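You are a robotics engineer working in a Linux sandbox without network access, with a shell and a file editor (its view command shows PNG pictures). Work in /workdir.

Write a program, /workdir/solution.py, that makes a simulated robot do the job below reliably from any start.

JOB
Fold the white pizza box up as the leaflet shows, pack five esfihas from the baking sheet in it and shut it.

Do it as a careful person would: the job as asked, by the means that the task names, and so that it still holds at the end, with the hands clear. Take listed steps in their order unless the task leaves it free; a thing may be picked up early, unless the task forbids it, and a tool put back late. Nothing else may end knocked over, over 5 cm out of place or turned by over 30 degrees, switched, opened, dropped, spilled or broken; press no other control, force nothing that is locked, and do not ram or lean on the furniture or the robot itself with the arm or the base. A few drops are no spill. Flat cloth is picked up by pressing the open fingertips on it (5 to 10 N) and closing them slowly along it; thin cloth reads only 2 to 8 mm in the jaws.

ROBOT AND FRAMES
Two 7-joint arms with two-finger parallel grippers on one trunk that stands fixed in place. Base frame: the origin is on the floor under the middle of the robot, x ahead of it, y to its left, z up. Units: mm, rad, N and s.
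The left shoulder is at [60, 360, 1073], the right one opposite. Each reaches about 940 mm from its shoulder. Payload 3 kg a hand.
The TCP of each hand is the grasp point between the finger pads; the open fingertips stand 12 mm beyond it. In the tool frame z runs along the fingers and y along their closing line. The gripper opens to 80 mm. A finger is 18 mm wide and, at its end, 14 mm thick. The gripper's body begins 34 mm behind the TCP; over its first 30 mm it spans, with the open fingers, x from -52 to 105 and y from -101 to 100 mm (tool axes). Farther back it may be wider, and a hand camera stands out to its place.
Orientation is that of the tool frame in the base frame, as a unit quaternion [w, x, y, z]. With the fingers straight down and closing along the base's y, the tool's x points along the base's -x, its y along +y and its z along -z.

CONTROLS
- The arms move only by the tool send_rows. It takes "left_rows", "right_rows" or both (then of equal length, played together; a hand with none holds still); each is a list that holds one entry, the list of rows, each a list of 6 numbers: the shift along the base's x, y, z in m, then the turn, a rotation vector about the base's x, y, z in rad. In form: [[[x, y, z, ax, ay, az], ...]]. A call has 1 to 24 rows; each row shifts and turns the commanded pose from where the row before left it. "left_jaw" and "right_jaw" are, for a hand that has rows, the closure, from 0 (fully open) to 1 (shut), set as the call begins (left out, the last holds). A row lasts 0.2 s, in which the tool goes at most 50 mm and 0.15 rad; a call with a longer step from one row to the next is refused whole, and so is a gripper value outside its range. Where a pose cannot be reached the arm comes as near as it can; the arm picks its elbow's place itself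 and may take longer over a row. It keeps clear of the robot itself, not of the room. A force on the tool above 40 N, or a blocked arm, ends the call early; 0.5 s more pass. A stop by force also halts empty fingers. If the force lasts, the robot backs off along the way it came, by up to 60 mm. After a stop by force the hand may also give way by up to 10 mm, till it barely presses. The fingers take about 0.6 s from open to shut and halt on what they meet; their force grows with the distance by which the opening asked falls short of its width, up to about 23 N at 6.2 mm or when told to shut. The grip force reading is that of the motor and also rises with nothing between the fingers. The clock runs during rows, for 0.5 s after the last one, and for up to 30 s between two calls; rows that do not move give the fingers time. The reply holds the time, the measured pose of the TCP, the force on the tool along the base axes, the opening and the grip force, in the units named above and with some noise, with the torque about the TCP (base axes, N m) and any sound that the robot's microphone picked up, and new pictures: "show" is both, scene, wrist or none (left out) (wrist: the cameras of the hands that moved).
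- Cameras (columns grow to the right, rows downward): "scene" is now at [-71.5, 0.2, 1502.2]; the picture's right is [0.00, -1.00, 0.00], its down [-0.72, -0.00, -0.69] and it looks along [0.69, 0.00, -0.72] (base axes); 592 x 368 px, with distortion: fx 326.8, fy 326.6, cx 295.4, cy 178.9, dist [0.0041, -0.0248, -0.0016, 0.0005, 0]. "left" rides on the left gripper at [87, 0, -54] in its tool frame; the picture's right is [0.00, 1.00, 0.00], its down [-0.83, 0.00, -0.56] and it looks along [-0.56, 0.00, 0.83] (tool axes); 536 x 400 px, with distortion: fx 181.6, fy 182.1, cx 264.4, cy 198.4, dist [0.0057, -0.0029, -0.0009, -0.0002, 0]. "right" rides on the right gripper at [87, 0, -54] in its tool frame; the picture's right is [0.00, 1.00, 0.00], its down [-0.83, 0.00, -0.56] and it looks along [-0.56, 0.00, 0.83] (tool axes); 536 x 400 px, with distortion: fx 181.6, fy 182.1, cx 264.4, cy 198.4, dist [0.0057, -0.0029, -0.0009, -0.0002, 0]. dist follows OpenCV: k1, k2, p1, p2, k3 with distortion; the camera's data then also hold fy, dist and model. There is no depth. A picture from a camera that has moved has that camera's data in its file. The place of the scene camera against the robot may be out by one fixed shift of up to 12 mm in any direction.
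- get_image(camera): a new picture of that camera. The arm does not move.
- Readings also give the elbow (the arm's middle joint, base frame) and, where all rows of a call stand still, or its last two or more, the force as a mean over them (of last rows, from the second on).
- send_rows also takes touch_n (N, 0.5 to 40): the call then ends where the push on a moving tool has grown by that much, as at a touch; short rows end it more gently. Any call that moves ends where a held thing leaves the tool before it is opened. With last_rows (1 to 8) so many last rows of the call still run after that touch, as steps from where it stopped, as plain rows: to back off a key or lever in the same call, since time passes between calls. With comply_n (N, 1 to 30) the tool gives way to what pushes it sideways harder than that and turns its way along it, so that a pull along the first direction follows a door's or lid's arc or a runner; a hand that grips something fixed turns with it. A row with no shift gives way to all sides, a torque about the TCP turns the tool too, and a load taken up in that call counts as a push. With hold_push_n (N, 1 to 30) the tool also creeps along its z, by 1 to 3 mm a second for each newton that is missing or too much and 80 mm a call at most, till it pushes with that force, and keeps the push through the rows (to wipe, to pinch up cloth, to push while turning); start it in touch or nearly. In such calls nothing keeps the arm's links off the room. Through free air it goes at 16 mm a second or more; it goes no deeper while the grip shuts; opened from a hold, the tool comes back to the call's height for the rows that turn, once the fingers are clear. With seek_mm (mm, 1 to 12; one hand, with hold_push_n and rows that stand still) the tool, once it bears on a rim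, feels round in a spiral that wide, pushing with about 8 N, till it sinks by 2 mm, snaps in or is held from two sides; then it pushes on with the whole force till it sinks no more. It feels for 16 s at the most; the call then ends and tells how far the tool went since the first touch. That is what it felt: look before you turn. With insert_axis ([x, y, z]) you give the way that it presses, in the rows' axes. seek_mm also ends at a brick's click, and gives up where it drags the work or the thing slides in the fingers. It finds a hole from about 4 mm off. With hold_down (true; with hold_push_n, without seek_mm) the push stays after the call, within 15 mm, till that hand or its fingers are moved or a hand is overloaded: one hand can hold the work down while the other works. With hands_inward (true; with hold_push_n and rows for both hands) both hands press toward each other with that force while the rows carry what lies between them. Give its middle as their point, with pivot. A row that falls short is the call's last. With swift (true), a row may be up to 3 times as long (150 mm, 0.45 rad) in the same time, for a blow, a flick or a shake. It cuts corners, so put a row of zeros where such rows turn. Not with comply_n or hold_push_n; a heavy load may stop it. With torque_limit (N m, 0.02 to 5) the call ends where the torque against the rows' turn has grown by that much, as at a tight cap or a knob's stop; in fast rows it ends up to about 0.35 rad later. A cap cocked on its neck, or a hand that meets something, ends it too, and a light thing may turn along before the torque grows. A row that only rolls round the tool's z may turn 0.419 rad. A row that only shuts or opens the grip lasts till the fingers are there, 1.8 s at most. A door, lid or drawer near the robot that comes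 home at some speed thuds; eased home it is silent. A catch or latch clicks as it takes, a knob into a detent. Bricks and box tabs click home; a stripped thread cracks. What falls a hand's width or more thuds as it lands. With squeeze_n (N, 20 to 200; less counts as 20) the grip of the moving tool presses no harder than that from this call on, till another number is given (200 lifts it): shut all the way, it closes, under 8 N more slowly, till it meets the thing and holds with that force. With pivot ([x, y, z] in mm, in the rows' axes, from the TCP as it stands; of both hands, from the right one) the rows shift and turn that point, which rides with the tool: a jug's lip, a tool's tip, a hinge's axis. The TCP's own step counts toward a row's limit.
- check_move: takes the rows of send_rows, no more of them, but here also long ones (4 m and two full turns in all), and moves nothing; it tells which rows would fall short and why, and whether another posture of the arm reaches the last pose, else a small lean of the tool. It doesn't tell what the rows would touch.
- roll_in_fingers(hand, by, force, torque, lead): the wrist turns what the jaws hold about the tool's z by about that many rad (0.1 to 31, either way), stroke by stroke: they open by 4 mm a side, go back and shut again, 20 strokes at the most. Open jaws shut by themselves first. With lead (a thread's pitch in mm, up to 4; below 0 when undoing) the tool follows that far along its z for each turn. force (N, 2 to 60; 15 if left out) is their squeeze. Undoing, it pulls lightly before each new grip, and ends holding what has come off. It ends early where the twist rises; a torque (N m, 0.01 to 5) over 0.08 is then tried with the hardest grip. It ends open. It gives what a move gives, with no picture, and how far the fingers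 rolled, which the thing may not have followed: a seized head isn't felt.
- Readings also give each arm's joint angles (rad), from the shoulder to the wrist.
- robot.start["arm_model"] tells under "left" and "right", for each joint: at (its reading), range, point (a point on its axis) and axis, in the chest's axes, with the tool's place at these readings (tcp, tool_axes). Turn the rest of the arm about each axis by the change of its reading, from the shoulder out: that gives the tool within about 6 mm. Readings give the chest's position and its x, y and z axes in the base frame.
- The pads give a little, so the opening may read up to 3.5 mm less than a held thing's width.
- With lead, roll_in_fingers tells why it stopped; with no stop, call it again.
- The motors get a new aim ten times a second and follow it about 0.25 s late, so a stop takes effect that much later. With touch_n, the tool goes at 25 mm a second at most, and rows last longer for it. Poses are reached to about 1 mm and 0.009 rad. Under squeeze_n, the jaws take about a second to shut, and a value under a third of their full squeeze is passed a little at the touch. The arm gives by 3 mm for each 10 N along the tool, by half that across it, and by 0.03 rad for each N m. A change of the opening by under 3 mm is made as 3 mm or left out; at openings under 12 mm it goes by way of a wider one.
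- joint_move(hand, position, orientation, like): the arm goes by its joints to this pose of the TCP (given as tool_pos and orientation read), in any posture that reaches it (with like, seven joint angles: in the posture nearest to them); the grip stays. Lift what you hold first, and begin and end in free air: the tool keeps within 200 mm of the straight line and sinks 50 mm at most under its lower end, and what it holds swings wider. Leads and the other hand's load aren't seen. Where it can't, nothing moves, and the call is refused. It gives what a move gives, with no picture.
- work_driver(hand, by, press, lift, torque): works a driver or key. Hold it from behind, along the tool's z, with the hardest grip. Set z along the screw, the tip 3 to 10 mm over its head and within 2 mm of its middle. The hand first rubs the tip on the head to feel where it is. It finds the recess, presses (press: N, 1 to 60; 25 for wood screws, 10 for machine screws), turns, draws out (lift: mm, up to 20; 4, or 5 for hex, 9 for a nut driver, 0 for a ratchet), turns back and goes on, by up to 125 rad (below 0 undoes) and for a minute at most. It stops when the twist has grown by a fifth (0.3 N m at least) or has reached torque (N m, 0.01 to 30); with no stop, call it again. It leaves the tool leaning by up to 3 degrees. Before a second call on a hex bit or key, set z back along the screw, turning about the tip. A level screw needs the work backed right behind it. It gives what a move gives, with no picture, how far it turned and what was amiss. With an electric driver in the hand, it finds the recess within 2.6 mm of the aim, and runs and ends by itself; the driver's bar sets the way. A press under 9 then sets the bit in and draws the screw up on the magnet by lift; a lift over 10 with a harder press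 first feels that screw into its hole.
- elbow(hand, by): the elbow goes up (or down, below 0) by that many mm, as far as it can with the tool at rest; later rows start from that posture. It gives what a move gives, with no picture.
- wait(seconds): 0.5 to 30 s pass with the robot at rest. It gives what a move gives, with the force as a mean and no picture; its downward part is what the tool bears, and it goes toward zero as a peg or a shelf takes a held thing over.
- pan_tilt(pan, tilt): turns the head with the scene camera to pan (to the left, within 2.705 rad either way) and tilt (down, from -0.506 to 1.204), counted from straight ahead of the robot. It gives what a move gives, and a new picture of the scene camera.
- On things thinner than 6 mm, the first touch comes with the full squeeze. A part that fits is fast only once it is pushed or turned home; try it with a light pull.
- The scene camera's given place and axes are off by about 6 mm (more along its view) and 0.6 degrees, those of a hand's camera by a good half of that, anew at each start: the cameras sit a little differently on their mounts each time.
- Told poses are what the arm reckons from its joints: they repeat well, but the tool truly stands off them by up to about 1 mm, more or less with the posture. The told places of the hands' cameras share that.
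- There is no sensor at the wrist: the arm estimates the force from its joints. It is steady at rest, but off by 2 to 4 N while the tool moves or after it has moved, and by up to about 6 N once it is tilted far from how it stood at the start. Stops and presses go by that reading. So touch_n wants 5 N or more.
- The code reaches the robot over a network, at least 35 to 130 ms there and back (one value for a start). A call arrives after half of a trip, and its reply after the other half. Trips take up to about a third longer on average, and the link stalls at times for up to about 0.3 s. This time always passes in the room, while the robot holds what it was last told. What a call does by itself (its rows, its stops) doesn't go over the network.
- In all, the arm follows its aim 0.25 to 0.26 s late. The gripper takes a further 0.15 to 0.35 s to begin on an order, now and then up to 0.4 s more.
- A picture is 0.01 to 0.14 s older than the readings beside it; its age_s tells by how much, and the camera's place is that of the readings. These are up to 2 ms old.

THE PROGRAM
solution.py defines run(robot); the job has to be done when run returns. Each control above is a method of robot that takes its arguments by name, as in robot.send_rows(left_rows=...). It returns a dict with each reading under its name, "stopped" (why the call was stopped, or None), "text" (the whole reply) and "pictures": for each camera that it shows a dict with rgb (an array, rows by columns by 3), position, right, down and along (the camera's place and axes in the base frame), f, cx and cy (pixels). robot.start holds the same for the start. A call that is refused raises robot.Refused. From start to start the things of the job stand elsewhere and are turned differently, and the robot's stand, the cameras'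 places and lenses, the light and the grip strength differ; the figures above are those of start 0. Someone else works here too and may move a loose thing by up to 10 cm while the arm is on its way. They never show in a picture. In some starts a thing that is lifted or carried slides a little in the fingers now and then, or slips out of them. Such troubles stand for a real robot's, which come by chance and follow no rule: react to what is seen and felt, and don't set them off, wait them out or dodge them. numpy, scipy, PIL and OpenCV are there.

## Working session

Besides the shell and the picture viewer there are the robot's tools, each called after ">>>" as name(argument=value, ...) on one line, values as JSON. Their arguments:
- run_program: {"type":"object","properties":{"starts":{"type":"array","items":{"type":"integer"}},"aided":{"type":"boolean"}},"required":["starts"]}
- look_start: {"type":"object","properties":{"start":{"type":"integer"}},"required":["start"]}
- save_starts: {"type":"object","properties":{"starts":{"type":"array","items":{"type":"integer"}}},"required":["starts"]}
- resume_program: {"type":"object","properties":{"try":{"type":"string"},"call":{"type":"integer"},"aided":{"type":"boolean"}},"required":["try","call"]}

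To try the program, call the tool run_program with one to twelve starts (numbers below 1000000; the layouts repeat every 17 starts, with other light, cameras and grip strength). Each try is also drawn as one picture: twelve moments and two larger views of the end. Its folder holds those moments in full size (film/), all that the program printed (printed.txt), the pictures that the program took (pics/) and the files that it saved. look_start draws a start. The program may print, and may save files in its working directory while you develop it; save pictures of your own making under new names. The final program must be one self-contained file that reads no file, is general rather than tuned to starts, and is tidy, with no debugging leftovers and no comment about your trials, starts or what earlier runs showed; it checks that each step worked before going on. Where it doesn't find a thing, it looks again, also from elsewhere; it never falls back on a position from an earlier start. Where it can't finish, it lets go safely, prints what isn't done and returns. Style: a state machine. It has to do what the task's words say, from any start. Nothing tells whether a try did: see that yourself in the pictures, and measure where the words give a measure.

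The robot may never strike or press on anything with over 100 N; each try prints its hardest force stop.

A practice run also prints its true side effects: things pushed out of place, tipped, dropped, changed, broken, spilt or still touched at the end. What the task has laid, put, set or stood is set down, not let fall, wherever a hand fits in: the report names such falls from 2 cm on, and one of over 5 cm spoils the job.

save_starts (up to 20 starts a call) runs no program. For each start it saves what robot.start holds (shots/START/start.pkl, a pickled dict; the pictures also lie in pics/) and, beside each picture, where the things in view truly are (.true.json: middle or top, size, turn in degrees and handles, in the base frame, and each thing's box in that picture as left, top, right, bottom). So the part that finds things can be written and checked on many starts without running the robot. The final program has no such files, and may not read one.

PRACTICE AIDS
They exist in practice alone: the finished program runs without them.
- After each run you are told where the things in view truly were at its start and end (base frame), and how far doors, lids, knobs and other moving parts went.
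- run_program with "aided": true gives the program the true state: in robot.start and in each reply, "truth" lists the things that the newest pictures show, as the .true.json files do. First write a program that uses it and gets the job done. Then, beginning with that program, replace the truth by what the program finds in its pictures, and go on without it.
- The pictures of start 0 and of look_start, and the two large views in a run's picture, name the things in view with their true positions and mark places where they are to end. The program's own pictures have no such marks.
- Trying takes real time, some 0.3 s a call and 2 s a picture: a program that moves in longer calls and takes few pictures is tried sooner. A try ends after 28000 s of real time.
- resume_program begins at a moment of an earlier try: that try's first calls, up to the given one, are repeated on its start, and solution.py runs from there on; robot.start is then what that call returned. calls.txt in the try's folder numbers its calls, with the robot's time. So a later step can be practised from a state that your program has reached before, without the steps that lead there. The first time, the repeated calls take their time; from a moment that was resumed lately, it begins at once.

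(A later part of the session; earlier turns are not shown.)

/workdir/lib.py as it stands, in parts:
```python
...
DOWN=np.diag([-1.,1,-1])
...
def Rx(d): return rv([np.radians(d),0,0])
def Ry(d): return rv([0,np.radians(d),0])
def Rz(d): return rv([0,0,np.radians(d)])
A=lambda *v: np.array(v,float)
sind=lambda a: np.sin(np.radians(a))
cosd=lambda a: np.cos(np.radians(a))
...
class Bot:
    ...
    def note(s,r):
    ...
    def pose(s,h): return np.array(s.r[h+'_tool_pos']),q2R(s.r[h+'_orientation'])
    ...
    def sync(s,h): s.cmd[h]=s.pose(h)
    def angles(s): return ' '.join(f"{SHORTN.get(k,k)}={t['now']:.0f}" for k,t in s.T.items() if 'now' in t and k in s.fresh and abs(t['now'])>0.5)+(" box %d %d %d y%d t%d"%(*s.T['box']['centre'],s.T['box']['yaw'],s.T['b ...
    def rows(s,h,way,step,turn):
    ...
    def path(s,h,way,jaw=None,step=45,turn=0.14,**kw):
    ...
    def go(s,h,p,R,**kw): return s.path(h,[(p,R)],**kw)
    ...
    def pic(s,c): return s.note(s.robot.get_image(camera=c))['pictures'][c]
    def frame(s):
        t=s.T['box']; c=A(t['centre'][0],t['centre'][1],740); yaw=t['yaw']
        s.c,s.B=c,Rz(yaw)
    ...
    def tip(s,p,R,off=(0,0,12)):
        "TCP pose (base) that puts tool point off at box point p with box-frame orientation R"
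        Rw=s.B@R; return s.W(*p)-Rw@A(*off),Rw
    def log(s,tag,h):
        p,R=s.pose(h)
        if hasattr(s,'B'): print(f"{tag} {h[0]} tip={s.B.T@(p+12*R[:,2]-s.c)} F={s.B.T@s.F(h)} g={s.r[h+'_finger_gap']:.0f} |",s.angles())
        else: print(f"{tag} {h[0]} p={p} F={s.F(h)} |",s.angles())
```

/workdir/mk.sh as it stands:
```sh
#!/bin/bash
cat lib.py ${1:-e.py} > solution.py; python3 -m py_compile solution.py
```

>>> resume_program(try="005_start0", call=13, aided=true)

```text
start 0: the program ran to its end; ended at 55 s after 20 calls; force stops 0; side effects: none; picture: runs/009_start0/film.png
truly, at the start (base frame, mm): white pizza box middle [637.0, 195.0, 741.0], turned -17.0 degrees; esfiha middle [691.0, -175.0, 753.0], turned -85.0 degrees; white pizza box inside top [638.0, 197.0, 743.0], turned -17.0 degrees; esfiha middle [749.0, -117.0, 753.0], turned 135.0 degrees; esfiha middle [662.0, -85.0, 753.0], turned -155.0 degrees; esfiha middle [601.0, -145.0, 753.0], turned -15.0 degrees; esfiha middle [632.0, -233.0, 753.0], turned 55.0 degrees; white pizza box left side middle [525.0, 230.0, 741.0], turned to 0.0 degrees (shut 90.0, open 0.0); white pizza box back wall middle [674.0, 312.0, 741.0], turned to -0.0 degrees (shut 90.0, open 0.0); white pizza box left back ear middle [562.0, 346.0, 741.0], turned to 0.0 degrees (shut 90.0, open 0.0); baking sheet middle [661.0, -145.0, 745.0], turned 135.0 degrees; white pizza box right side middle [749.0, 160.0, 741.0], turned to 0.0 degrees (shut 90.0, open 0.0); white pizza box front wall middle [601.0, 78.0, 741.0], turned to -0.0 degrees (shut 90.0, open 0.0); white pizza box right back ear middle [785.0, 276.0, 741.0], turned to 0.0 degrees (shut 90.0, open 0.0); white pizza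 box left front ear middle [489.0, 112.0, 741.0], turned to 0.0 degrees (shut 90.0, open 0.0); white pizza box lid middle [709.0, 423.0, 741.0], turned to 0.0 degrees (shut 90.0, open 0.0)
truly, at the end (base frame, mm): white pizza box middle [655.0, 192.0, 741.0], turned -19.0 degrees; esfiha middle [693.0, -181.0, 753.0], turned -88.0 degrees; white pizza box inside top [655.0, 193.0, 743.0], turned -19.0 degrees; esfiha middle [754.0, -125.0, 753.0], turned 132.0 degrees; esfiha middle [669.0, -90.0, 753.0], turned -158.0 degrees; esfiha middle [605.0, -148.0, 753.0], turned -18.0 degrees; esfiha middle [633.0, -236.0, 753.0], turned 52.0 degrees; white pizza box left side middle [544.0, 229.0, 742.0], turned to 1.3 degrees (shut 90.0, open 0.0); white pizza box left front ear middle [504.0, 112.0, 742.0], turned to 0.3 degrees (shut 90.0, open 0.0); white pizza box left back ear middle [583.0, 344.0, 742.0], turned to 0.3 degrees (shut 90.0, open 0.0); white pizza box front wall middle [616.0, 76.0, 742.0], turned to 0.4 degrees (shut 90.0, open 0.0); white pizza box back wall middle [694.0, 307.0, 742.0], turned to 0.0 degrees (shut 90.0, open 0.0); white pizza box wall top middle [608.0, 53.0, 742.0], turned to 0.2 degrees (shut 90.0, open 0.0); white pizza box inner wall middle [600.0, 31.0, 742.0], turned to 0.1 degrees (shut 90.0, open 0.0); white pizza box right side middle [766.0, 154.0, 742.0], turned to 0.0 degrees (shut 90.0, open 0.0); white pizza box left lid wing middle [630.0, 455.0, 742.0], turned to 0.0 degrees (shut 90.0, open 0.0)
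truly, parts that move: white pizza box left side turns from 90 (shut) to 0 (open) degrees: 0 at the start, 0 to 1.3 on the way, 1.3 at the end; white pizza box back wall turns from 90 (shut) to 0 (open) degrees: -0 at the start, -0 to -0 on the way, 0 at the end; white pizza box left back ear turns from 90 (shut) to 0 (open) degrees: 0 at the start, 0 to 0.3 on the way, 0.3 at the end; white pizza box right side turns from 90 (shut) to 0 (open) degrees: 0 at the start, 0 to 0 on the way, 0 at the end; white pizza box front wall turns from 90 (shut) to 0 (open) degrees: -0 at the start, -0 to 0.4 on the way, 0.4 at the end; white pizza box right back ear turns from 90 (shut) to 0 (open) degrees: 0 at the start, 0 to 0.1 on the way, 0.1 at the end; white pizza box left front ear turns from 90 (shut) to 0 (open) degrees: 0 at the start, 0 to 0.3 on the way, 0.3 at the end; white pizza box lid turns from 90 (shut) to 0 (open) degrees: 0 at the start, 0 to 0 on the way, 0 at the end
touch l tip=[-104.1   -0.5    2.9] F=[-1.1  1.   0.5] g=72 |  box 638 196 742 y-17 t0
4.612675019086623
press l tip=[-103.4   -0.2    2. ] F=[-4.2 -0.9 22.8] g=72 |  box 638 196 741 y-17 t0
close l tip=[-105.8   -0.2    1.9] F=[-12.   -1.7  28.3] g=68 |  box 636 196 741 y-18 t0
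4.6 67.7
lift l tip=[-101.     0.4    9.8] F=[-1.9  0.9 13. ] g=61 |  box 641 195 741 y-17 t0
0.0 61.1
up l tip=[-103.8    0.2   30.2] F=[-0.6 -0.3  0.5] g=62 |  box 640 195 741 y-18 t0
touch l tip=[-104.2    0.4    3.3] F=[-0.8  2.2  1.5] g=72 |  box 640 195 741 y-18 t0
5.394033157124454
press l tip=[-103.4    0.5    1.9] F=[-6.5  3.9 21.7] g=72 |  box 640 195 741 y-18 t0
close l tip=[-102.9    0.5    1.9] F=[-4.5  3.2 21.4] g=66 |  box 642 195 741 y-18 t0
0.6 65.8
lift l tip=[-101.3    0.3   10.1] F=[-2.9  1.5 10.8] g=55 | LS=1 box 646 194 741 y-18 t0
0.1 54.9
up l tip=[-104.5    0.    29.8] F=[-0.7  1.   0.6] g=56 | LS=1 box 646 194 741 y-18 t0
touch l tip=[-103.3   -0.     3.1] F=[-0.1 -0.1  1. ] g=72 | LS=1 box 646 194 741 y-18 t0
4.985164811521713
press l tip=[-103.4    0.3    2.3] F=[-0.2  0.3 13.4] g=72 | LS=1 box 646 194 741 y-18 t0
close l tip=[-104.2   -0.1    2.1] F=[-2.5  0.8 13.1] g=66 |  box 646 194 742 y-18 t0
0.8 65.9
lift l tip=[-102.4   -0.    12.6] F=[0.4 1.7 4.6] g=50 | LS=1 box 655 191 741 y-19 t0
0.0 49.9
up l tip=[-104.6    0.1   29.6] F=[-0.8  0.1  1.4] g=50 | LS=1 box 655 192 741 y-19 t0
```

```bash
cd /workdir; cat > e.py <<'EOF'
def run(robot):
    b=Bot(robot); b.c=A(637.6,195.6,740); b.B=Rz(-17.3)
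    p,R=b.cmd['right']; b.go('right',p+A(0,0,60),R); b.go('right',A(450,-100,950),R); b.sync('right')
    h='left'
    Rl=Ry(15)@Rz(20)@DOWN
    Rl=Ry(10)@DOWN
    b.go(h,*b.tip((70,-10,40),Rl),jaw=0)
    b.go(h,*b.tip((70,-10,-3),Rl),touch_n=5,step=5); b.log('touch',h)
    p,R=b.cmd[h]; b.go(h,p-A(0,0,12),R); b.log('press',h)
    h='right'; y=-50
    def trial(name,Rr,off,jaw,z1,dx0):
        b.frame()
        b.go(h,*b.tip((-150,y,40),Rr,off),jaw=jaw)
        b.go(h,*b.tip((-150,y,-5),Rr,off),touch_n=5,step=5)
        p,R=b.pose(h); z0=(b.B.T@(p+R@A(*off)-b.c))[2]; print(name,z0)
        b.go(h,*b.tip((-145,y,z0+z1),Rr,off)); b.log(' near',h)
        b.go(h,*b.tip((-137.5+dx0,y,z0+z1),Rr,off),step=3); b.log(' push',h)
        b.go(h,*b.tip((-137.5+dx0+1,y,z0+z1+2),Rr,off),step=3); b.log(' up2',h)
        b.go(h,*b.tip((-137.5+dx0+2,y,z0+z1+8),Rr,off),step=3); b.log(' up8',h)
        if b.T['left side']['now']>6: return True
        b.go(h,*b.tip((-145,y,40),Rr,off))
    if trial('pad',Ry(-4)@Rz(90)@DOWN,(0,40,12),0,0,3): return
    if trial('narrow',Ry(-3)@DOWN,(-9,0,12),1,0,3): return
    if trial('outer',Ry(-4)@Rz(90)@DOWN,(0,-14,12),1,0,3): return
EOF
./mk.sh
```

```text
(no output)
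```

>>> resume_program(try="005_start0", call=13, aided=true)

```text
start 0: the program ran to its end; ended at 83 s after 29 calls; force stops 0; side effects: esfiha box is still touched; picture: runs/010_start0/film.png
truly, at the start (base frame, mm): white pizza box middle [637.0, 195.0, 741.0], turned -17.0 degrees; esfiha middle [691.0, -175.0, 753.0], turned -85.0 degrees; white pizza box inside top [638.0, 197.0, 743.0], turned -17.0 degrees; esfiha middle [749.0, -117.0, 753.0], turned 135.0 degrees; esfiha middle [662.0, -85.0, 753.0], turned -155.0 degrees; esfiha middle [601.0, -145.0, 753.0], turned -15.0 degrees; esfiha middle [632.0, -233.0, 753.0], turned 55.0 degrees; white pizza box left side middle [525.0, 230.0, 741.0], turned to 0.0 degrees (shut 90.0, open 0.0); white pizza box back wall middle [674.0, 312.0, 741.0], turned to -0.0 degrees (shut 90.0, open 0.0); white pizza box left back ear middle [562.0, 346.0, 741.0], turned to 0.0 degrees (shut 90.0, open 0.0); baking sheet middle [661.0, -145.0, 745.0], turned 135.0 degrees; white pizza box right side middle [749.0, 160.0, 741.0], turned to 0.0 degrees (shut 90.0, open 0.0); white pizza box front wall middle [601.0, 78.0, 741.0], turned to -0.0 degrees (shut 90.0, open 0.0); white pizza box right back ear middle [785.0, 276.0, 741.0], turned to 0.0 degrees (shut 90.0, open 0.0); white pizza box left front ear middle [489.0, 112.0, 741.0], turned to 0.0 degrees (shut 90.0, open 0.0); white pizza box lid middle [709.0, 423.0, 741.0], turned to 0.0 degrees (shut 90.0, open 0.0)
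truly, at the end (base frame, mm): white pizza box middle [640.0, 195.0, 741.0], turned -18.0 degrees; esfiha middle [691.0, -176.0, 753.0], turned -86.0 degrees; white pizza box inside top [641.0, 197.0, 743.0], turned -18.0 degrees; esfiha middle [663.0, -85.0, 753.0], turned -156.0 degrees; esfiha middle [602.0, -146.0, 753.0], turned -16.0 degrees; esfiha middle [632.0, -233.0, 753.0], turned 54.0 degrees; white pizza box right side middle [752.0, 159.0, 741.0], turned to 0.1 degrees (shut 90.0, open 0.0); white pizza box left front ear middle [491.0, 113.0, 742.0], turned to 0.0 degrees (shut 90.0, open 0.0); white pizza box left side middle [529.0, 231.0, 742.0], turned to 0.0 degrees (shut 90.0, open 0.0); white pizza box right front ear middle [714.0, 41.0, 742.0], turned to 0.0 degrees (shut 90.0, open 0.0); white pizza box front wall middle [603.0, 79.0, 742.0], turned to 0.1 degrees (shut 90.0, open 0.0); white pizza box right back ear middle [789.0, 275.0, 742.0], turned to 0.1 degrees (shut 90.0, open 0.0); white pizza box back wall middle [678.0, 311.0, 741.0], turned to 0.1 degrees (shut 90.0, open 0.0); white pizza box wall top middle [596.0, 56.0, 742.0], turned to -0.0 degrees (shut 90.0, open 0.0); white pizza box inner wall middle [589.0, 34.0, 742.0], turned to -0.0 degrees (shut 90.0, open 0.0); white pizza box left back ear middle [566.0, 346.0, 742.0], turned to 0.0 degrees (shut 90.0, open 0.0)
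truly, parts that move: white pizza box left side turns from 90 (shut) to 0 (open) degrees: 0 at the start, 0 to 0 on the way, 0 at the end; white pizza box back wall turns from 90 (shut) to 0 (open) degrees: -0 at the start, -0 to 0.1 on the way, 0.1 at the end; white pizza box left back ear turns from 90 (shut) to 0 (open) degrees: 0 at the start, 0 to 0 on the way, 0 at the end; white pizza box right side turns from 90 (shut) to 0 (open) degrees: 0 at the start, 0 to 0.1 on the way, 0.1 at the end; white pizza box front wall turns from 90 (shut) to 0 (open) degrees: -0 at the start, -0 to 0.1 on the way, 0.1 at the end; white pizza box right back ear turns from 90 (shut) to 0 (open) degrees: 0 at the start, 0 to 0.1 on the way, 0.1 at the end; white pizza box left front ear turns from 90 (shut) to 0 (open) degrees: 0 at the start, 0 to 0 on the way, 0 at the end; white pizza box lid turns from 90 (shut) to 0 (open) degrees: 0 at the start, 0 to 0 on the way, 0 at the end
touch l tip=[70.5 -9.6  5.1] F=[-2.   1.   1.4] g=80 |  box 638 196 741 y-18 t0
press l tip=[71.5 -9.2  4.4] F=[-9.8  1.6 24.5] g=80 |  box 639 196 741 y-18 t0
  SHORT right [-18.2 -72.1  38.1] 
  SHORT right [-18.  -72.1  83.4] 
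pad 78.29690660547556
  SHORT right [-22.8 -70.6   0.1] 
 near r tip=[-104.7 -122.7   81.3] F=[-2.3  1.5  0.8] g=80 |  box 639 195 741 y-18 t0
  SHORT right [-32.8 -67.3   0.1] 
 push r tip=[-104.7 -122.7   81.3] F=[-2.3  1.5  0.8] g=80 |  box 640 195 741 y-18 t0
  SHORT right [-33.7 -67.   -1.9] 
 up2 r tip=[-104.7 -122.7   81.3] F=[-2.4  1.5  0.7] g=80 |  box 640 195 741 y-18 t0
  SHORT right [-34.7 -66.7  -7.9] 
 up8 r tip=[-104.7 -122.7   81.3] F=[-2.3  1.6  0.8] g=80 |  box 640 195 741 y-18 t0
  SHORT right [-22.8 -70.6  38.4] 
  SHORT right [ 16.3 -52.1  25.3] 
  SHORT right [ 16.4 -52.2  70.4] 
narrow 66.02784358732629
  SHORT right [ 11.6 -50.6  -0.6] 
 near r tip=[-126.8  -93.7   65. ] F=[-3.2  1.7 -0.2] g=0 |  box 640 195 741 y-18 t0
  SHORT right [  1.6 -47.4  -0.6] 
 push r tip=[-126.8  -93.7   65. ] F=[-3.2  1.7 -0.1] g=0 |  box 640 195 741 y-18 t0
  SHORT right [  0.7 -47.1  -2.6] 
 up2 r tip=[-126.8  -93.7   65. ] F=[-3.1  1.8 -0.2] g=0 |  box 640 195 741 y-18 t0
  SHORT right [ -0.3 -46.8  -8.6] 
 up8 r tip=[-126.8  -93.7   65. ] F=[-3.3  1.8 -0.2] g=0 |  box 640 195 741 y-18 t0
  SHORT right [ 11.6 -50.6  25.4] 
  SHORT right [ 21.3 -53.8  25.9] 
  SHORT right [ 21.3 -53.8  70.9] 
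outer 65.41972003754961
  SHORT right [ 16.5 -52.2   0.5] 
 near r tip=[-126.8  -93.7   65. ] F=[-3.1  1.8 -0.2] g=0 |  box 640 195 741 y-18 t0
  SHORT right [  6.5 -49.    0.5] 
 push r tip=[-126.8  -93.7   65. ] F=[-3.2  1.7 -0.2] g=0 |  box 640 195 741 y-18 t0
  SHORT right [  5.6 -48.7  -1.5] 
 up2 r tip=[-126.8  -93.7   65. ] F=[-3.2  1.6 -0.1] g=0 |  box 640 195 741 y-18 t0
  SHORT right [  4.6 -48.4  -7.5] 
 up8 r tip=[-126.8  -93.7   65. ] F=[-3.2  1.8  0. ] g=0 |  box 640 195 741 y-18 t0
  SHORT right [ 16.5 -52.2  25.9]
```

```bash
cd /workdir; sed -i "s/{t\['now'\]:.0f}/{t['now']:.1f}/" lib.py; cat > e.py <<'EOF'
def run(robot):
    b=Bot(robot); b.c=A(637.6,195.6,740); b.B=Rz(-17.3)
    h='right'
    p,R=b.cmd[h]; b.go(h,p+A(0,0,20),R,jaw=1); b.sync(h)
    Rr=Rz(90)@Ry(-30)@DOWN
    b.go(h,*b.tip((0,-35,30),Rr),jaw=0)
    b.go(h,*b.tip((0,-35,-3),Rr),touch_n=5,step=5); b.log('touch',h)
    p,R=b.cmd[h]; b.go(h,p-A(0,0,14),R); b.log('press',h)
    h='left'; y=60
    def trial(name,Rr,off,jaw,z1,dx0,fast):
        b.frame()
        b.go(h,*b.tip((-146,y,30),Rr,off),jaw=jaw)
        b.go(h,*b.tip((-146,y,-5),Rr,off),touch_n=5,step=5)
        p,R=b.pose(h); z0=(b.B.T@(p+R@A(*off)-b.c))[2]; print(name,z0)
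        b.go(h,*b.tip((-137.5+dx0,y,z0+z1),Rr,off),step=3); b.log(' push',h)
        if not fast:
          for dx,dz in ((1,1),(1.5,2),(2,3),(2.5,4),(3,6)):
            b.go(h,*b.tip((-137.5+dx0+dx,y,z0+z1+dz),Rr,off),step=3); b.log(f' up{dz}',h)
        b.go(h,*b.tip((-137.5+dx0+5,y,z0+z1+10),Rr,off),step=30); b.log(' up10',h)
        if b.T['left side']['now']>6: return True
        b.go(h,*b.tip((-145,y,30),Rr,off))
    if trial('pad',Ry(-3)@Rz(90)@DOWN,(0,40,12),0,-1,4,False): return
    if trial('pad',Ry(-3)@Rz(90)@DOWN,(0,40,12),0,-1,4,True): return
    if trial('pad',Ry(-8)@Rz(90)@DOWN,(0,40,12),0,-1,4,True): return
EOF
./mk.sh
```

```text
(no output)
```

>>> resume_program(try="005_start0", call=13, aided=true)

```text
start 0: the program ran to its end; ended at 56 s after 24 calls; force stops 0; side effects: esfiha box is still touched; picture: runs/011_start0/film.png
truly, at the start (base frame, mm): white pizza box middle [637.0, 195.0, 741.0], turned -17.0 degrees; esfiha middle [691.0, -175.0, 753.0], turned -85.0 degrees; white pizza box inside top [638.0, 197.0, 743.0], turned -17.0 degrees; esfiha middle [749.0, -117.0, 753.0], turned 135.0 degrees; esfiha middle [662.0, -85.0, 753.0], turned -155.0 degrees; esfiha middle [601.0, -145.0, 753.0], turned -15.0 degrees; esfiha middle [632.0, -233.0, 753.0], turned 55.0 degrees; white pizza box left side middle [525.0, 230.0, 741.0], turned to 0.0 degrees (shut 90.0, open 0.0); white pizza box back wall middle [674.0, 312.0, 741.0], turned to -0.0 degrees (shut 90.0, open 0.0); white pizza box left back ear middle [562.0, 346.0, 741.0], turned to 0.0 degrees (shut 90.0, open 0.0); baking sheet middle [661.0, -145.0, 745.0], turned 135.0 degrees; white pizza box right side middle [749.0, 160.0, 741.0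], turned to 0.0 degrees (shut 90.0, open 0.0); white pizza box front wall middle [601.0, 78.0, 741.0], turned to -0.0 degrees (shut 90.0, open 0.0); white pizza box right back ear middle [785.0, 276.0, 741.0], turned to 0.0 degrees (shut 90.0, open 0.0); white pizza box left front ear middle [489.0, 112.0, 741.0], turned to 0.0 degrees (shut 90.0, open 0.0); white pizza box lid middle [709.0, 423.0, 741.0], turned to 0.0 degrees (shut 90.0, open 0.0)
truly, at the end (base frame, mm): white pizza box middle [650.0, 196.0, 741.0], turned -20.0 degrees; esfiha middle [691.0, -176.0, 753.0], turned -86.0 degrees; white pizza box inside top [650.0, 197.0, 743.0], turned -20.0 degrees; esfiha middle [663.0, -86.0, 753.0], turned -156.0 degrees; esfiha middle [601.0, -146.0, 753.0], turned -16.0 degrees; esfiha middle [632.0, -233.0, 753.0], turned 54.0 degrees; white pizza box left side middle [540.0, 237.0, 742.0], turned to 0.5 degrees (shut 90.0, open 0.0); white pizza box front wall middle [607.0, 81.0, 742.0], turned to 0.1 degrees (shut 90.0, open 0.0); white pizza box left back ear middle [582.0, 350.0, 742.0], turned to 0.0 degrees (shut 90.0, open 0.0); white pizza box wall top middle [599.0, 59.0, 742.0], turned to -0.0 degrees (shut 90.0, open 0.0); white pizza box inner wall middle [591.0, 37.0, 742.0], turned to -0.0 degrees (shut 90.0, open 0.0); white pizza box right side middle [759.0, 155.0, 742.0], turned to 0.0 degrees (shut 90.0, open 0.0); white pizza box left front ear middle [497.0, 120.0, 742.0], turned to 0.0 degrees (shut 90.0, open 0.0); white pizza box back wall middle [692.0, 310.0, 741.0], turned to -0.0 degrees (shut 90.0, open 0.0); white pizza box left lid wing middle [633.0, 460.0, 742.0], turned to 0.0 degrees (shut 90.0, open 0.0); white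 pizza box right back ear middle [801.0, 269.0, 742.0], turned to 0.0 degrees (shut 90.0, open 0.0)
truly, parts that move: white pizza box left side turns from 90 (shut) to 0 (open) degrees: 0 at the start, 0 to 0.5 on the way, 0.5 at the end; white pizza box back wall turns from 90 (shut) to 0 (open) degrees: -0 at the start, -0 to -0 on the way, -0 at the end; white pizza box left back ear turns from 90 (shut) to 0 (open) degrees: 0 at the start, 0 to 0 on the way, 0 at the end; white pizza box right side turns from 90 (shut) to 0 (open) degrees: 0 at the start, 0 to 0 on the way, 0 at the end; white pizza box front wall turns from 90 (shut) to 0 (open) degrees: -0 at the start, -0 to 0.1 on the way, 0.1 at the end; white pizza box right back ear turns from 90 (shut) to 0 (open) degrees: 0 at the start, 0 to 0 on the way, 0 at the end; white pizza box left front ear turns from 90 (shut) to 0 (open) degrees: 0 at the start, 0 to 0 on the way, 0 at the end; white pizza box lid turns from 90 (shut) to 0 (open) degrees: 0 at the start, 0 to 0 on the way, -0 at the end
touch r tip=[  0.2 -34.4   7.2] F=[-3.7  1.9 -0.4] g=80 |  box 638 196 741 y-17 t0
press r tip=[  0.2 -33.5   6.7] F=[-5.8 -3.8 21.6] g=80 |  box 638 196 741 y-17 t0
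pad 0.986516710269143
 push l tip=[-94.9  60.7   2.6] F=[-4.5  1.9  4.6] g=80 |  box 640 196 741 y-18 t0
 up1 l tip=[-92.9  60.7   3. ] F=[-2.1  2.6  2.9] g=80 |  box 641 196 741 y-18 t0
 up2 l tip=[-92.7  60.3   4. ] F=[-1.2  1.   0. ] g=80 |  box 642 196 741 y-18 t0
 up3 l tip=[-92.2  60.7   5.2] F=[-2.   1.4  0.1] g=80 |  box 642 196 741 y-18 t0
 up4 l tip=[-91.8  60.5   6.2] F=[-1.8  0.5  0.4] g=80 |  box 642 196 741 y-18 t0
 up6 l tip=[-91.3  60.    8.5] F=[0.2 2.2 0.3] g=80 |  box 642 196 741 y-18 t0
 up10 l tip=[-89.   60.   12.1] F=[-1.3  1.7 -0.1] g=80 |  box 642 196 741 y-18 t0
pad 1.082083730484669
 push l tip=[-95.8  60.7   2.6] F=[-4.9  0.7  5.6] g=80 |  box 643 196 742 y-19 t0
 up10 l tip=[-89.1  60.3  11.9] F=[-0.3  2.6  1.5] g=80 |  box 646 196 741 y-19 t0
pad 2.161398811010713
 push l tip=[-93.7  60.5   7.9] F=[-2.4  1.9  3.5] g=80 |  box 649 196 742 y-20 t0
 up10 l tip=[-89.7  60.3  16.3] F=[-1.1  1.6  0.4] g=80 |  box 649 196 741 y-20 t0
```

```bash
cd /workdir; cat > e.py <<'EOF'
def run(robot):
    b=Bot(robot); b.frame()
    h='left'
    def trial(name,R,jaw,depth,step,d,at=(0,70)):
        b.frame()
        b.go(h,*b.tip((*at,30),R),jaw=jaw)
        b.go(h,*b.tip((*at,-5),R),touch_n=5,step=5)
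        p,Rw=b.cmd[h]; b.go(h,p-A(0,0,depth),Rw); b.log(name,h); c0=A(*b.T['box']['centre'])
        b.go(h,p-A(0,0,depth)+d,Rw,step=step); b.log('   ',h); print('   moved',A(*b.T['box']['centre'])-c0,'of',d)
        b.go(h,p+A(0,0,30)+d,Rw)
    trial('light slow',DOWN,0,2,2,A(0,30,0))
    trial('light fast',DOWN,0,2,30,A(0,30,0))
    trial('hard slow',DOWN,0,10,2,A(0,-30,0))
    trial('hard fast',DOWN,0,10,30,A(0,30,0))
    trial('tilt20',Ry(20)@DOWN,0,4,10,A(0,-30,0))
    trial('tilt45',Ry(-45)@DOWN,0,4,10,A(0,30,0))
    trial('tiltx',Rx(20)@DOWN,1,4,10,A(0,-30,0))
EOF
./mk.sh
```

```text
(no output)
```

>>> run_program(starts=[13], aided=true)

```text
start 13: the program ran to its end; ended at 51 s after 35 calls; force stops 2, the hardest at 40 N; side effects: none; picture: runs/012_start13/film.png
truly, at the start (base frame, mm): white pizza box middle [590.0, 247.0, 741.0], turned -6.0 degrees; esfiha middle [684.0, -195.0, 753.0], turned 75.0 degrees; white pizza box inside top [590.0, 249.0, 743.0], turned -6.0 degrees; esfiha middle [604.0, -242.0, 753.0], turned 5.0 degrees; esfiha middle [589.0, -78.0, 753.0], turned -75.0 degrees; esfiha middle [596.0, -160.0, 753.0], turned 145.0 degrees; esfiha middle [676.0, -110.0, 753.0], turned -145.0 degrees; white pizza box back wall middle [603.0, 369.0, 741.0], turned to -0.0 degrees (shut 90.0, open 0.0); white pizza box left side middle [473.0, 260.0, 741.0], turned to 0.0 degrees (shut 90.0, open 0.0); baking sheet middle [638.0, -156.0, 745.0], turned 5.0 degrees; white pizza box right side middle [706.0, 234.0, 741.0], turned to 0.0 degrees (shut 90.0, open 0.0); white pizza box left back ear middle [487.0, 381.0, 741.0], turned to 0.0 degrees (shut 90.0, open 0.0); white pizza box front wall middle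 [576.0, 126.0, 741.0], turned to -0.0 degrees (shut 90.0, open 0.0); white pizza box right back ear middle [719.0, 355.0, 741.0], turned to 0.0 degrees (shut 90.0, open 0.0); white pizza box wall top middle [573.0, 102.0, 741.0], turned to 0.0 degrees (shut 90.0, open 0.0); white pizza box left front ear middle [460.0, 137.0, 741.0], turned to 0.0 degrees (shut 90.0, open 0.0)
truly, at the end (base frame, mm): white pizza box middle [594.0, 213.0, 741.0], turned -7.0 degrees; esfiha middle [684.0, -195.0, 753.0], turned 75.0 degrees; white pizza box inside top [594.0, 215.0, 743.0], turned -7.0 degrees; esfiha middle [604.0, -242.0, 753.0], turned 5.0 degrees; esfiha middle [589.0, -78.0, 753.0], turned -75.0 degrees; esfiha middle [596.0, -160.0, 753.0], turned 145.0 degrees; esfiha middle [676.0, -110.0, 753.0], turned -145.0 degrees; white pizza box back wall middle [609.0, 335.0, 742.0], turned to 0.0 degrees (shut 90.0, open 0.0); white pizza box left back ear middle [493.0, 349.0, 742.0], turned to 0.2 degrees (shut 90.0, open 0.0); white pizza box right back ear middle [725.0, 319.0, 742.0], turned to 0.2 degrees (shut 90.0, open 0.0); white pizza box left side middle [477.0, 228.0, 742.0], turned to 0.2 degrees (shut 90.0, open 0.0); white pizza box right side middle [710.0, 198.0, 742.0], turned to 0.2 degrees (shut 90.0, open 0.0); white pizza box lid middle [624.0, 451.0, 742.0], turned to -0.0 degrees (shut 90.0, open 0.0); white pizza box front wall middle [578.0, 92.0, 742.0], turned to 0.3 degrees (shut 90.0, open 0.0); white pizza box left lid wing middle [518.0, 467.0, 742.0], turned to 0.0 degrees (shut 90.0, open 0.0); white pizza box right lid wing middle [732.0, 439.0, 742.0], turned to 0.1 degrees (shut 90.0, open 0.0)
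truly, parts that move: white pizza box back wall turns from 90 (shut) to 0 (open) degrees: -0 at the start, -0 to 0.1 on the way, 0 at the end; white pizza box left side turns from 90 (shut) to 0 (open) degrees: 0 at the start, 0 to 0.2 on the way, 0.2 at the end; white pizza box right side turns from 90 (shut) to 0 (open) degrees: 0 at the start, 0 to 0.2 on the way, 0.2 at the end; white pizza box left back ear turns from 90 (shut) to 0 (open) degrees: 0 at the start, 0 to 0.2 on the way, 0.2 at the end; white pizza box front wall turns from 90 (shut) to 0 (open) degrees: -0 at the start, -0 to 0.3 on the way, 0.3 at the end; white pizza box right back ear turns from 90 (shut) to 0 (open) degrees: 0 at the start, 0 to 0.2 on the way, 0.2 at the end; white pizza box wall top turns from 90 (shut) to 0 (open) degrees: 0 at the start, 0 to 0 on the way, -0 at the end; white pizza box left front ear turns from 90 (shut) to 0 (open) degrees: 0 at the start, 0 to 0 on the way, 0 at the end
light slow l tip=[ 0.5 70.5  3. ] F=[-1.1 -1.2  4.3] g=80 |  box 590 247 741 y-6 t0
    l tip=[-3.1 99.3  3.2] F=[ 1.2 -3.   5.8] g=80 |  box 590 259 741 y-6 t0
   moved [ 0. 12.  0.] of [ 0. 30.  0.]
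light fast l tip=[ 0.4 69.8  3.1] F=[-1.2  0.5  4.2] g=80 |  box 591 259 741 y-6 t0
  STOP left stopped in row 1 (left hand): the force on the tool passed its limit at 40 N (the readings are from after the stop); the
    l tip=[-0.1 71.6  3.3] F=[1. 1. 0.] g=80 |  box 591 259 741 y-7 t0
   moved [0. 0. 0.] of [ 0. 30.  0.]
hard slow l tip=[ 0.6 70.6  2.9] F=[-9.2 -0.2 22.6] g=80 |  box 591 259 741 y-7 t0
    l tip=[ 6.1 44.6  2.7] F=[-4.1  8.5 21.9] g=80 |  box 595 239 741 y-6 t0
   moved [  4. -20.   0.] of [  0. -30.   0.]
hard fast l tip=[ 0.4 69.7  2.8] F=[-8.9 -0.4 24. ] g=80 |  box 594 238 741 y-6 t0
  STOP left stopped in row 1 (left hand): the force on the tool passed its limit at 40 N (the readings are from after the stop); the
    l tip=[ 1.  70.6  3. ] F=[-1.2 -1.1  4.5] g=80 |  box 595 239 741 y-6 t0
   moved [1. 1. 0.] of [ 0. 30.  0.]
tilt20 l tip=[ 0.5 70.8  5.8] F=[-4.5 -1.2 10.6] g=80 |  box 595 239 741 y-6 t0
    l tip=[ 3.8 42.5  6. ] F=[-1.3  3.6 10.6] g=80 |  box 596 220 741 y-7 t0
   moved [  1. -19.   0.] of [  0. -30.   0.]
tilt45 l tip=[ 0.3 69.2 24.7] F=[1.7 0.9 7. ] g=80 |  box 595 220 741 y-7 t0
    l tip=[-4.2 97.6 24.2] F=[ 0.5 -3.9  6.1] g=80 |  box 593 241 742 y-8 t0
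   moved [-2. 21.  1.] of [ 0. 30.  0.]
tiltx l tip=[-0.  69.7  6.5] F=[-2.9 -0.3  8.4] g=0 |  box 593 242 741 y-8 t0
    l tip=[ 4.1 41.9  6.6] F=[-1.3  3.4  8.8] g=0 |  box 594 215 741 y-7 t0
   moved [  1. -27.   0.] of [  0. -30.   0.]
```

```bash
cd /workdir
cat > e.py <<'EOF'
def run(robot):
    b=Bot(robot); b.frame()
    h='left'
    R=Rx(20)@DOWN
    b.go(h,*b.tip((0,60,30),R),jaw=1)
    b.go(h,*b.tip((0,60,-5),R),touch_n=5,step=5)
    p,Rw=b.cmd[h]; b.go(h,p-A(0,0,4),Rw); d=A(-85,-30,0)
    b.go(h,p-A(0,0,4)+d,Rw,step=8); b.log('drag',h)
    b.go(h,p+A(0,0,40)+d,Rw)
    b.go(h,A(480,300,900),Ry(25)@DOWN,jaw=0); b.pic('left'); b.frame(); b.log('look',h)
    h='right'
    Rr=Rz(90)@Ry(-25)@DOWN
    b.go(h,*b.tip((0,-55,40),Rr),jaw=0)
    b.go(h,*b.tip((0,-55,-3),Rr),touch_n=5,step=5); b.log('touch',h)
    p,R=b.cmd[h]; b.go(h,p-A(0,0,8),R); b.log('press',h)
EOF
./mk.sh
```

```text
(no output)
```

>>> run_program(starts=[13], aided=true)

```text
start 13: the program ran to its end; ended at 16 s after 10 calls; force stops 0; side effects: esfiha box is still touched; picture: runs/013_start13/film.png
truly, at the start (base frame, mm): white pizza box middle [590.0, 247.0, 741.0], turned -6.0 degrees; esfiha middle [684.0, -195.0, 753.0], turned 75.0 degrees; white pizza box inside top [590.0, 249.0, 743.0], turned -6.0 degrees; esfiha middle [604.0, -242.0, 753.0], turned 5.0 degrees; esfiha middle [589.0, -78.0, 753.0], turned -75.0 degrees; esfiha middle [596.0, -160.0, 753.0], turned 145.0 degrees; esfiha middle [676.0, -110.0, 753.0], turned -145.0 degrees; white pizza box back wall middle [603.0, 369.0, 741.0], turned to -0.0 degrees (shut 90.0, open 0.0); white pizza box left side middle [473.0, 260.0, 741.0], turned to 0.0 degrees (shut 90.0, open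 0.0); baking sheet middle [638.0, -156.0, 745.0], turned 5.0 degrees; white pizza box right side middle [706.0, 234.0, 741.0], turned to 0.0 degrees (shut 90.0, open 0.0); white pizza box left back ear middle [487.0, 381.0, 741.0], turned to 0.0 degrees (shut 90.0, open 0.0); white pizza box front wall middle [576.0, 126.0, 741.0], turned to -0.0 degrees (shut 90.0, open 0.0); white pizza box right back ear middle [719.0, 355.0, 741.0], turned to 0.0 degrees (shut 90.0, open 0.0); white pizza box wall top middle [573.0, 102.0, 741.0], turned to 0.0 degrees (shut 90.0, open 0.0); white pizza box left front ear middle [460.0, 137.0, 741.0], turned to 0.0 degrees (shut 90.0, open 0.0)
truly, at the end (base frame, mm): white pizza box middle [508.0, 220.0, 741.0], turned -10.0 degrees; esfiha middle [684.0, -195.0, 753.0], turned 75.0 degrees; white pizza box inside top [509.0, 221.0, 743.0], turned -10.0 degrees; esfiha middle [604.0, -242.0, 753.0], turned 5.0 degrees; esfiha middle [589.0, -78.0, 753.0], turned -75.0 degrees; esfiha middle [596.0, -160.0, 753.0], turned 145.0 degrees; esfiha middle [676.0, -110.0, 753.0], turned -145.0 degrees; white pizza box front wall middle [486.0, 99.0, 741.0], turned to 0.0 degrees (shut 90.0, open 0.0); white pizza box wall top middle [482.0, 76.0, 741.0], turned to 0.0 degrees (shut 90.0, open 0.0); white pizza box inner wall middle [478.0, 53.0, 742.0], turned to -0.0 degrees (shut 90.0, open 0.0); white pizza box right side middle [624.0, 198.0, 742.0], turned to 0.2 degrees (shut 90.0, open 0.0); white pizza box left side middle [393.0, 241.0, 742.0], turned to 0.3 degrees (shut 90.0, open 0.0); white pizza box right front ear middle [601.0, 76.0, 742.0], turned to -0.0 degrees (shut 90.0, open 0.0); white pizza box left front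 ear middle [371.0, 119.0, 742.0], turned to -0.0 degrees (shut 90.0, open 0.0); white pizza box back wall middle [531.0, 340.0, 741.0], turned to 0.0 degrees (shut 90.0, open 0.0); white pizza box left back ear middle [416.0, 360.0, 742.0], turned to 0.2 degrees (shut 90.0, open 0.0)
truly, parts that move: white pizza box back wall turns from 90 (shut) to 0 (open) degrees: -0 at the start, -0 to -0 on the way, 0 at the end; white pizza box left side turns from 90 (shut) to 0 (open) degrees: 0 at the start, 0 to 0.3 on the way, 0.3 at the end; white pizza box right side turns from 90 (shut) to 0 (open) degrees: 0 at the start, 0 to 0.2 on the way, 0.2 at the end; white pizza box left back ear turns from 90 (shut) to 0 (open) degrees: 0 at the start, 0 to 0.2 on the way, 0.2 at the end; white pizza box front wall turns from 90 (shut) to 0 (open) degrees: -0 at the start, -0 to -0 on the way, 0 at the end; white pizza box right back ear turns from 90 (shut) to 0 (open) degrees: 0 at the start, 0 to 0.3 on the way, 0.3 at the end; white pizza box wall top turns from 90 (shut) to 0 (open) degrees: 0 at the start, 0 to 0 on the way, 0 at the end; white pizza box left front ear turns from 90 (shut) to 0 (open) degrees: 0 at the start, 0 to 0 on the way, -0 at the end
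drag l tip=[-79.1  21.8   6.5] F=[3.7 1.4 8.2] g=0 |  box 509 220 741 y-10 t0
look l tip=[-46.2  72.7 149.3] F=[-0.  -0.4 -1.8] g=80 |  box 508 220 742 y-10 t0
touch r tip=[  1.1 -54.5   7.1] F=[-1.2  1.4  1.4] g=80 |  box 508 219 741 y-10 t0
press r tip=[  1.1 -54.4   6.8] F=[-2.9 -1.5 16.4] g=80 |  box 508 220 741 y-10 t0
```

```bash
cd /workdir; cat > e.py <<'EOF'
def run(robot):
    b=Bot(robot); b.frame()
    h='left'; y=50
    def trial(name,Rr,off,jaw,z,dx0):
        b.frame()
        b.go(h,*b.tip((-152,y,40),Rr,off),jaw=jaw)
        b.go(h,*b.tip((-152,y,z),Rr,off),touch_n=8,step=5); b.log(name,h)
        b.go(h,*b.tip((-137.5+dx0,y,z),Rr,off),step=3); b.log(' push',h)
        for dx,dz in ((1,1),(2,3),(3,6),(5,10),(8,15)):
            b.go(h,*b.tip((-137.5+dx0+dx,y,z+dz),Rr,off),step=3); b.log(f' up{dz}',h)
        if b.T['left side']['now']>6: return True
        b.go(h,*b.tip((-145,y,30),Rr,off))
    if not trial('pad',Ry(-9)@Rz(90)@DOWN,(0,40,12),0,-7,4):
        if not trial('narrow',Ry(-25)@DOWN,(-9,0,12),1,-12,9): return
    b.log('x',h)
EOF
./mk.sh
```

```text
(no output)
```

>>> resume_program(try="013_start13", call=10, aided=true)

```text
start 13: the program ran to its end; ended at 28 s after 8 calls; force stops 0; side effects: esfiha box is still touched; esfiha box left side is still touched; picture: runs/014_start13/film.png
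truly, at the start (base frame, mm): white pizza box middle [590.0, 247.0, 741.0], turned -6.0 degrees; esfiha middle [684.0, -195.0, 753.0], turned 75.0 degrees; white pizza box inside top [590.0, 249.0, 743.0], turned -6.0 degrees; esfiha middle [604.0, -242.0, 753.0], turned 5.0 degrees; esfiha middle [589.0, -78.0, 753.0], turned -75.0 degrees; esfiha middle [596.0, -160.0, 753.0], turned 145.0 degrees; esfiha middle [676.0, -110.0, 753.0], turned -145.0 degrees; white pizza box back wall middle [603.0, 369.0, 741.0], turned to -0.0 degrees (shut 90.0, open 0.0); white pizza box left side middle [473.0, 260.0, 741.0], turned to 0.0 degrees (shut 90.0, open 0.0); baking sheet middle [638.0, -156.0, 745.0], turned 5.0 degrees; white pizza box right side middle [706.0, 234.0, 741.0], turned to 0.0 degrees (shut 90.0, open 0.0); white pizza box left back ear middle [487.0, 381.0, 741.0], turned to 0.0 degrees (shut 90.0, open 0.0); white pizza box front wall middle [576.0, 126.0, 741.0], turned to -0.0 degrees (shut 90.0, open 0.0); white pizza box right back ear middle [719.0, 355.0, 741.0], turned to 0.0 degrees (shut 90.0, open 0.0); white pizza box wall top middle [573.0, 102.0, 741.0], turned to 0.0 degrees (shut 90.0, open 0.0); white pizza box left front ear middle [460.0, 137.0, 741.0], turned to 0.0 degrees (shut 90.0, open 0.0)
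truly, at the end (base frame, mm): white pizza box middle [513.0, 218.0, 743.0], turned -11.0 degrees; esfiha middle [684.0, -195.0, 753.0], turned 75.0 degrees; white pizza box inside top [514.0, 220.0, 744.0], turned -11.0 degrees; esfiha middle [604.0, -242.0, 753.0], turned 5.0 degrees; esfiha middle [589.0, -78.0, 753.0], turned -75.0 degrees; esfiha middle [596.0, -160.0, 753.0], turned 145.0 degrees; esfiha middle [676.0, -110.0, 753.0], turned -145.0 degrees; white pizza box left side middle [399.0, 241.0, 748.0], turned to 14.5 degrees (shut 90.0, open 0.0); white pizza box front wall middle [489.0, 98.0, 741.0], turned to 0.8 degrees (shut 90.0, open 0.0); white pizza box left back ear middle [423.0, 360.0, 750.0], turned to 0.2 degrees (shut 90.0, open 0.0); white pizza box wall top middle [484.0, 75.0, 742.0], turned to 0.0 degrees (shut 90.0, open 0.0); white pizza box inner wall middle [480.0, 52.0, 742.0], turned to -0.0 degrees (shut 90.0, open 0.0); white pizza box back wall middle [537.0, 338.0, 744.0], turned to -1.0 degrees (shut 90.0, open 0.0); white pizza box right side middle [628.0, 195.0, 743.0], turned to 0.2 degrees (shut 90.0, open 0.0); white pizza box right front ear middle [603.0, 74.0, 742.0], turned to 0.8 degrees (shut 90.0, open 0.0); white pizza box left front ear middle [375.0, 120.0, 746.0], turned to -0.0 degrees (shut 90.0, open 0.0)
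truly, parts that move: white pizza box back wall turns from 90 (shut) to 0 (open) degrees: -0 at the start, -1 to -0 on the way, -1 at the end; white pizza box left side turns from 90 (shut) to 0 (open) degrees: 0 at the start, 0 to 14.5 on the way, 14.5 at the end; white pizza box right side turns from 90 (shut) to 0 (open) degrees: 0 at the start, 0 to 0.2 on the way, 0.2 at the end; white pizza box left back ear turns from 90 (shut) to 0 (open) degrees: 0 at the start, 0 to 0.2 on the way, 0.2 at the end; white pizza box front wall turns from 90 (shut) to 0 (open) degrees: -0 at the start, -0 to 0.8 on the way, 0.8 at the end; white pizza box right back ear turns from 90 (shut) to 0 (open) degrees: 0 at the start, 0 to 0.3 on the way, 0.3 at the end; white pizza box wall top turns from 90 (shut) to 0 (open) degrees: 0 at the start, 0 to 0 on the way, 0 at the end; white pizza box left front ear turns from 90 (shut) to 0 (open) degrees: 0 at the start, 0 to 0 on the way, -0 at the end
pad l tip=[-112.6   49.1   -0.7] F=[0.  0.4 0.1] g=80 |  box 508 220 741 y-10 t0
 push l tip=[-95.9  49.4  -1.4] F=[-4.3  1.6  0.4] g=80 |  box 508 220 741 y-10 t0
 up1 l tip=[-94.9  49.7  -0.9] F=[-5.   1.7 -1.1] g=80 |  box 509 220 741 y-11 t0
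 up3 l tip=[-94.   50.    1.1] F=[-5.   1.7 -2.2] g=80 | LS=3.3 box 510 219 741 y-11 t0
 up6 l tip=[-93.1  50.1   3. ] F=[-5.2  3.1 -3.8] g=80 | LS=5.9 box 511 219 741 y-11 t0
 up10 l tip=[-91.6  50.1   7.1] F=[-5.5  3.2 -5.7] g=80 | LS=11.3 box 511 219 742 y-11 t0
 up15 l tip=[-89.   50.   11.3] F=[-8.4  4.5 -5.8] g=80 | FW=0.8 LS=14.5 RFE=0.8 BW=-1.0 box 513 218 743 y-11 t1
x l tip=[-89.   50.   11.3] F=[-8.4  4.5 -5.8] g=80 | FW=0.8 LS=14.5 RFE=0.8 BW=-1.0 box 513 218 743 y-11 t1
```

```bash
cd /workdir; tail -1 runs/014_start13/calls.txt; cat > e.py <<'EOF'
def run(robot):
    b=Bot(robot); b.frame()
    h='left'; y=50
    p,R=b.cmd[h]; b.go(h,p+b.B@A(-12,0,0),R,step=4); b.log('off',h)
    b.note(robot.wait(seconds=5)); b.log('wait',h)
    b.frame()
    Rr=Ry(-20)@DOWN; off=(-7,0,12)
    b.go(h,*b.tip((-150,y,30),Rr,off),jaw=1)
    b.go(h,*b.tip((-150,y,-5),Rr,off),step=10)
    b.go(h,*b.tip((-138,y,-5),Rr,off),step=5); b.log('in',h)
    def at(a,r=30): return b.tip((-96.4-r*cosd(a)-1.5*sind(a),y,1.5+r*sind(a)-1.5*cosd(a)),Rr,off)
    b.go(h,*b.tip((-132,y,0),Rr,off),step=3); b.log('in',h)
    cur=10
    for a in (30,50,70,90,110,125,140):
        b.path(h,[at(x) for x in np.arange(cur,a+1,5)],step=5); b.log(f'{a}',h)
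        cur=max(10,a-60)
        b.path(h,[at(x) for x in np.arange(a,cur-1,-5)],step=5); b.log(f'   back',h)
    b.note(robot.wait(seconds=10)); b.log('wait',h)
    b.note(robot.wait(seconds=30)); b.log('wait',h)
EOF
./mk.sh
```

```text
18 27.6 s send_rows
```

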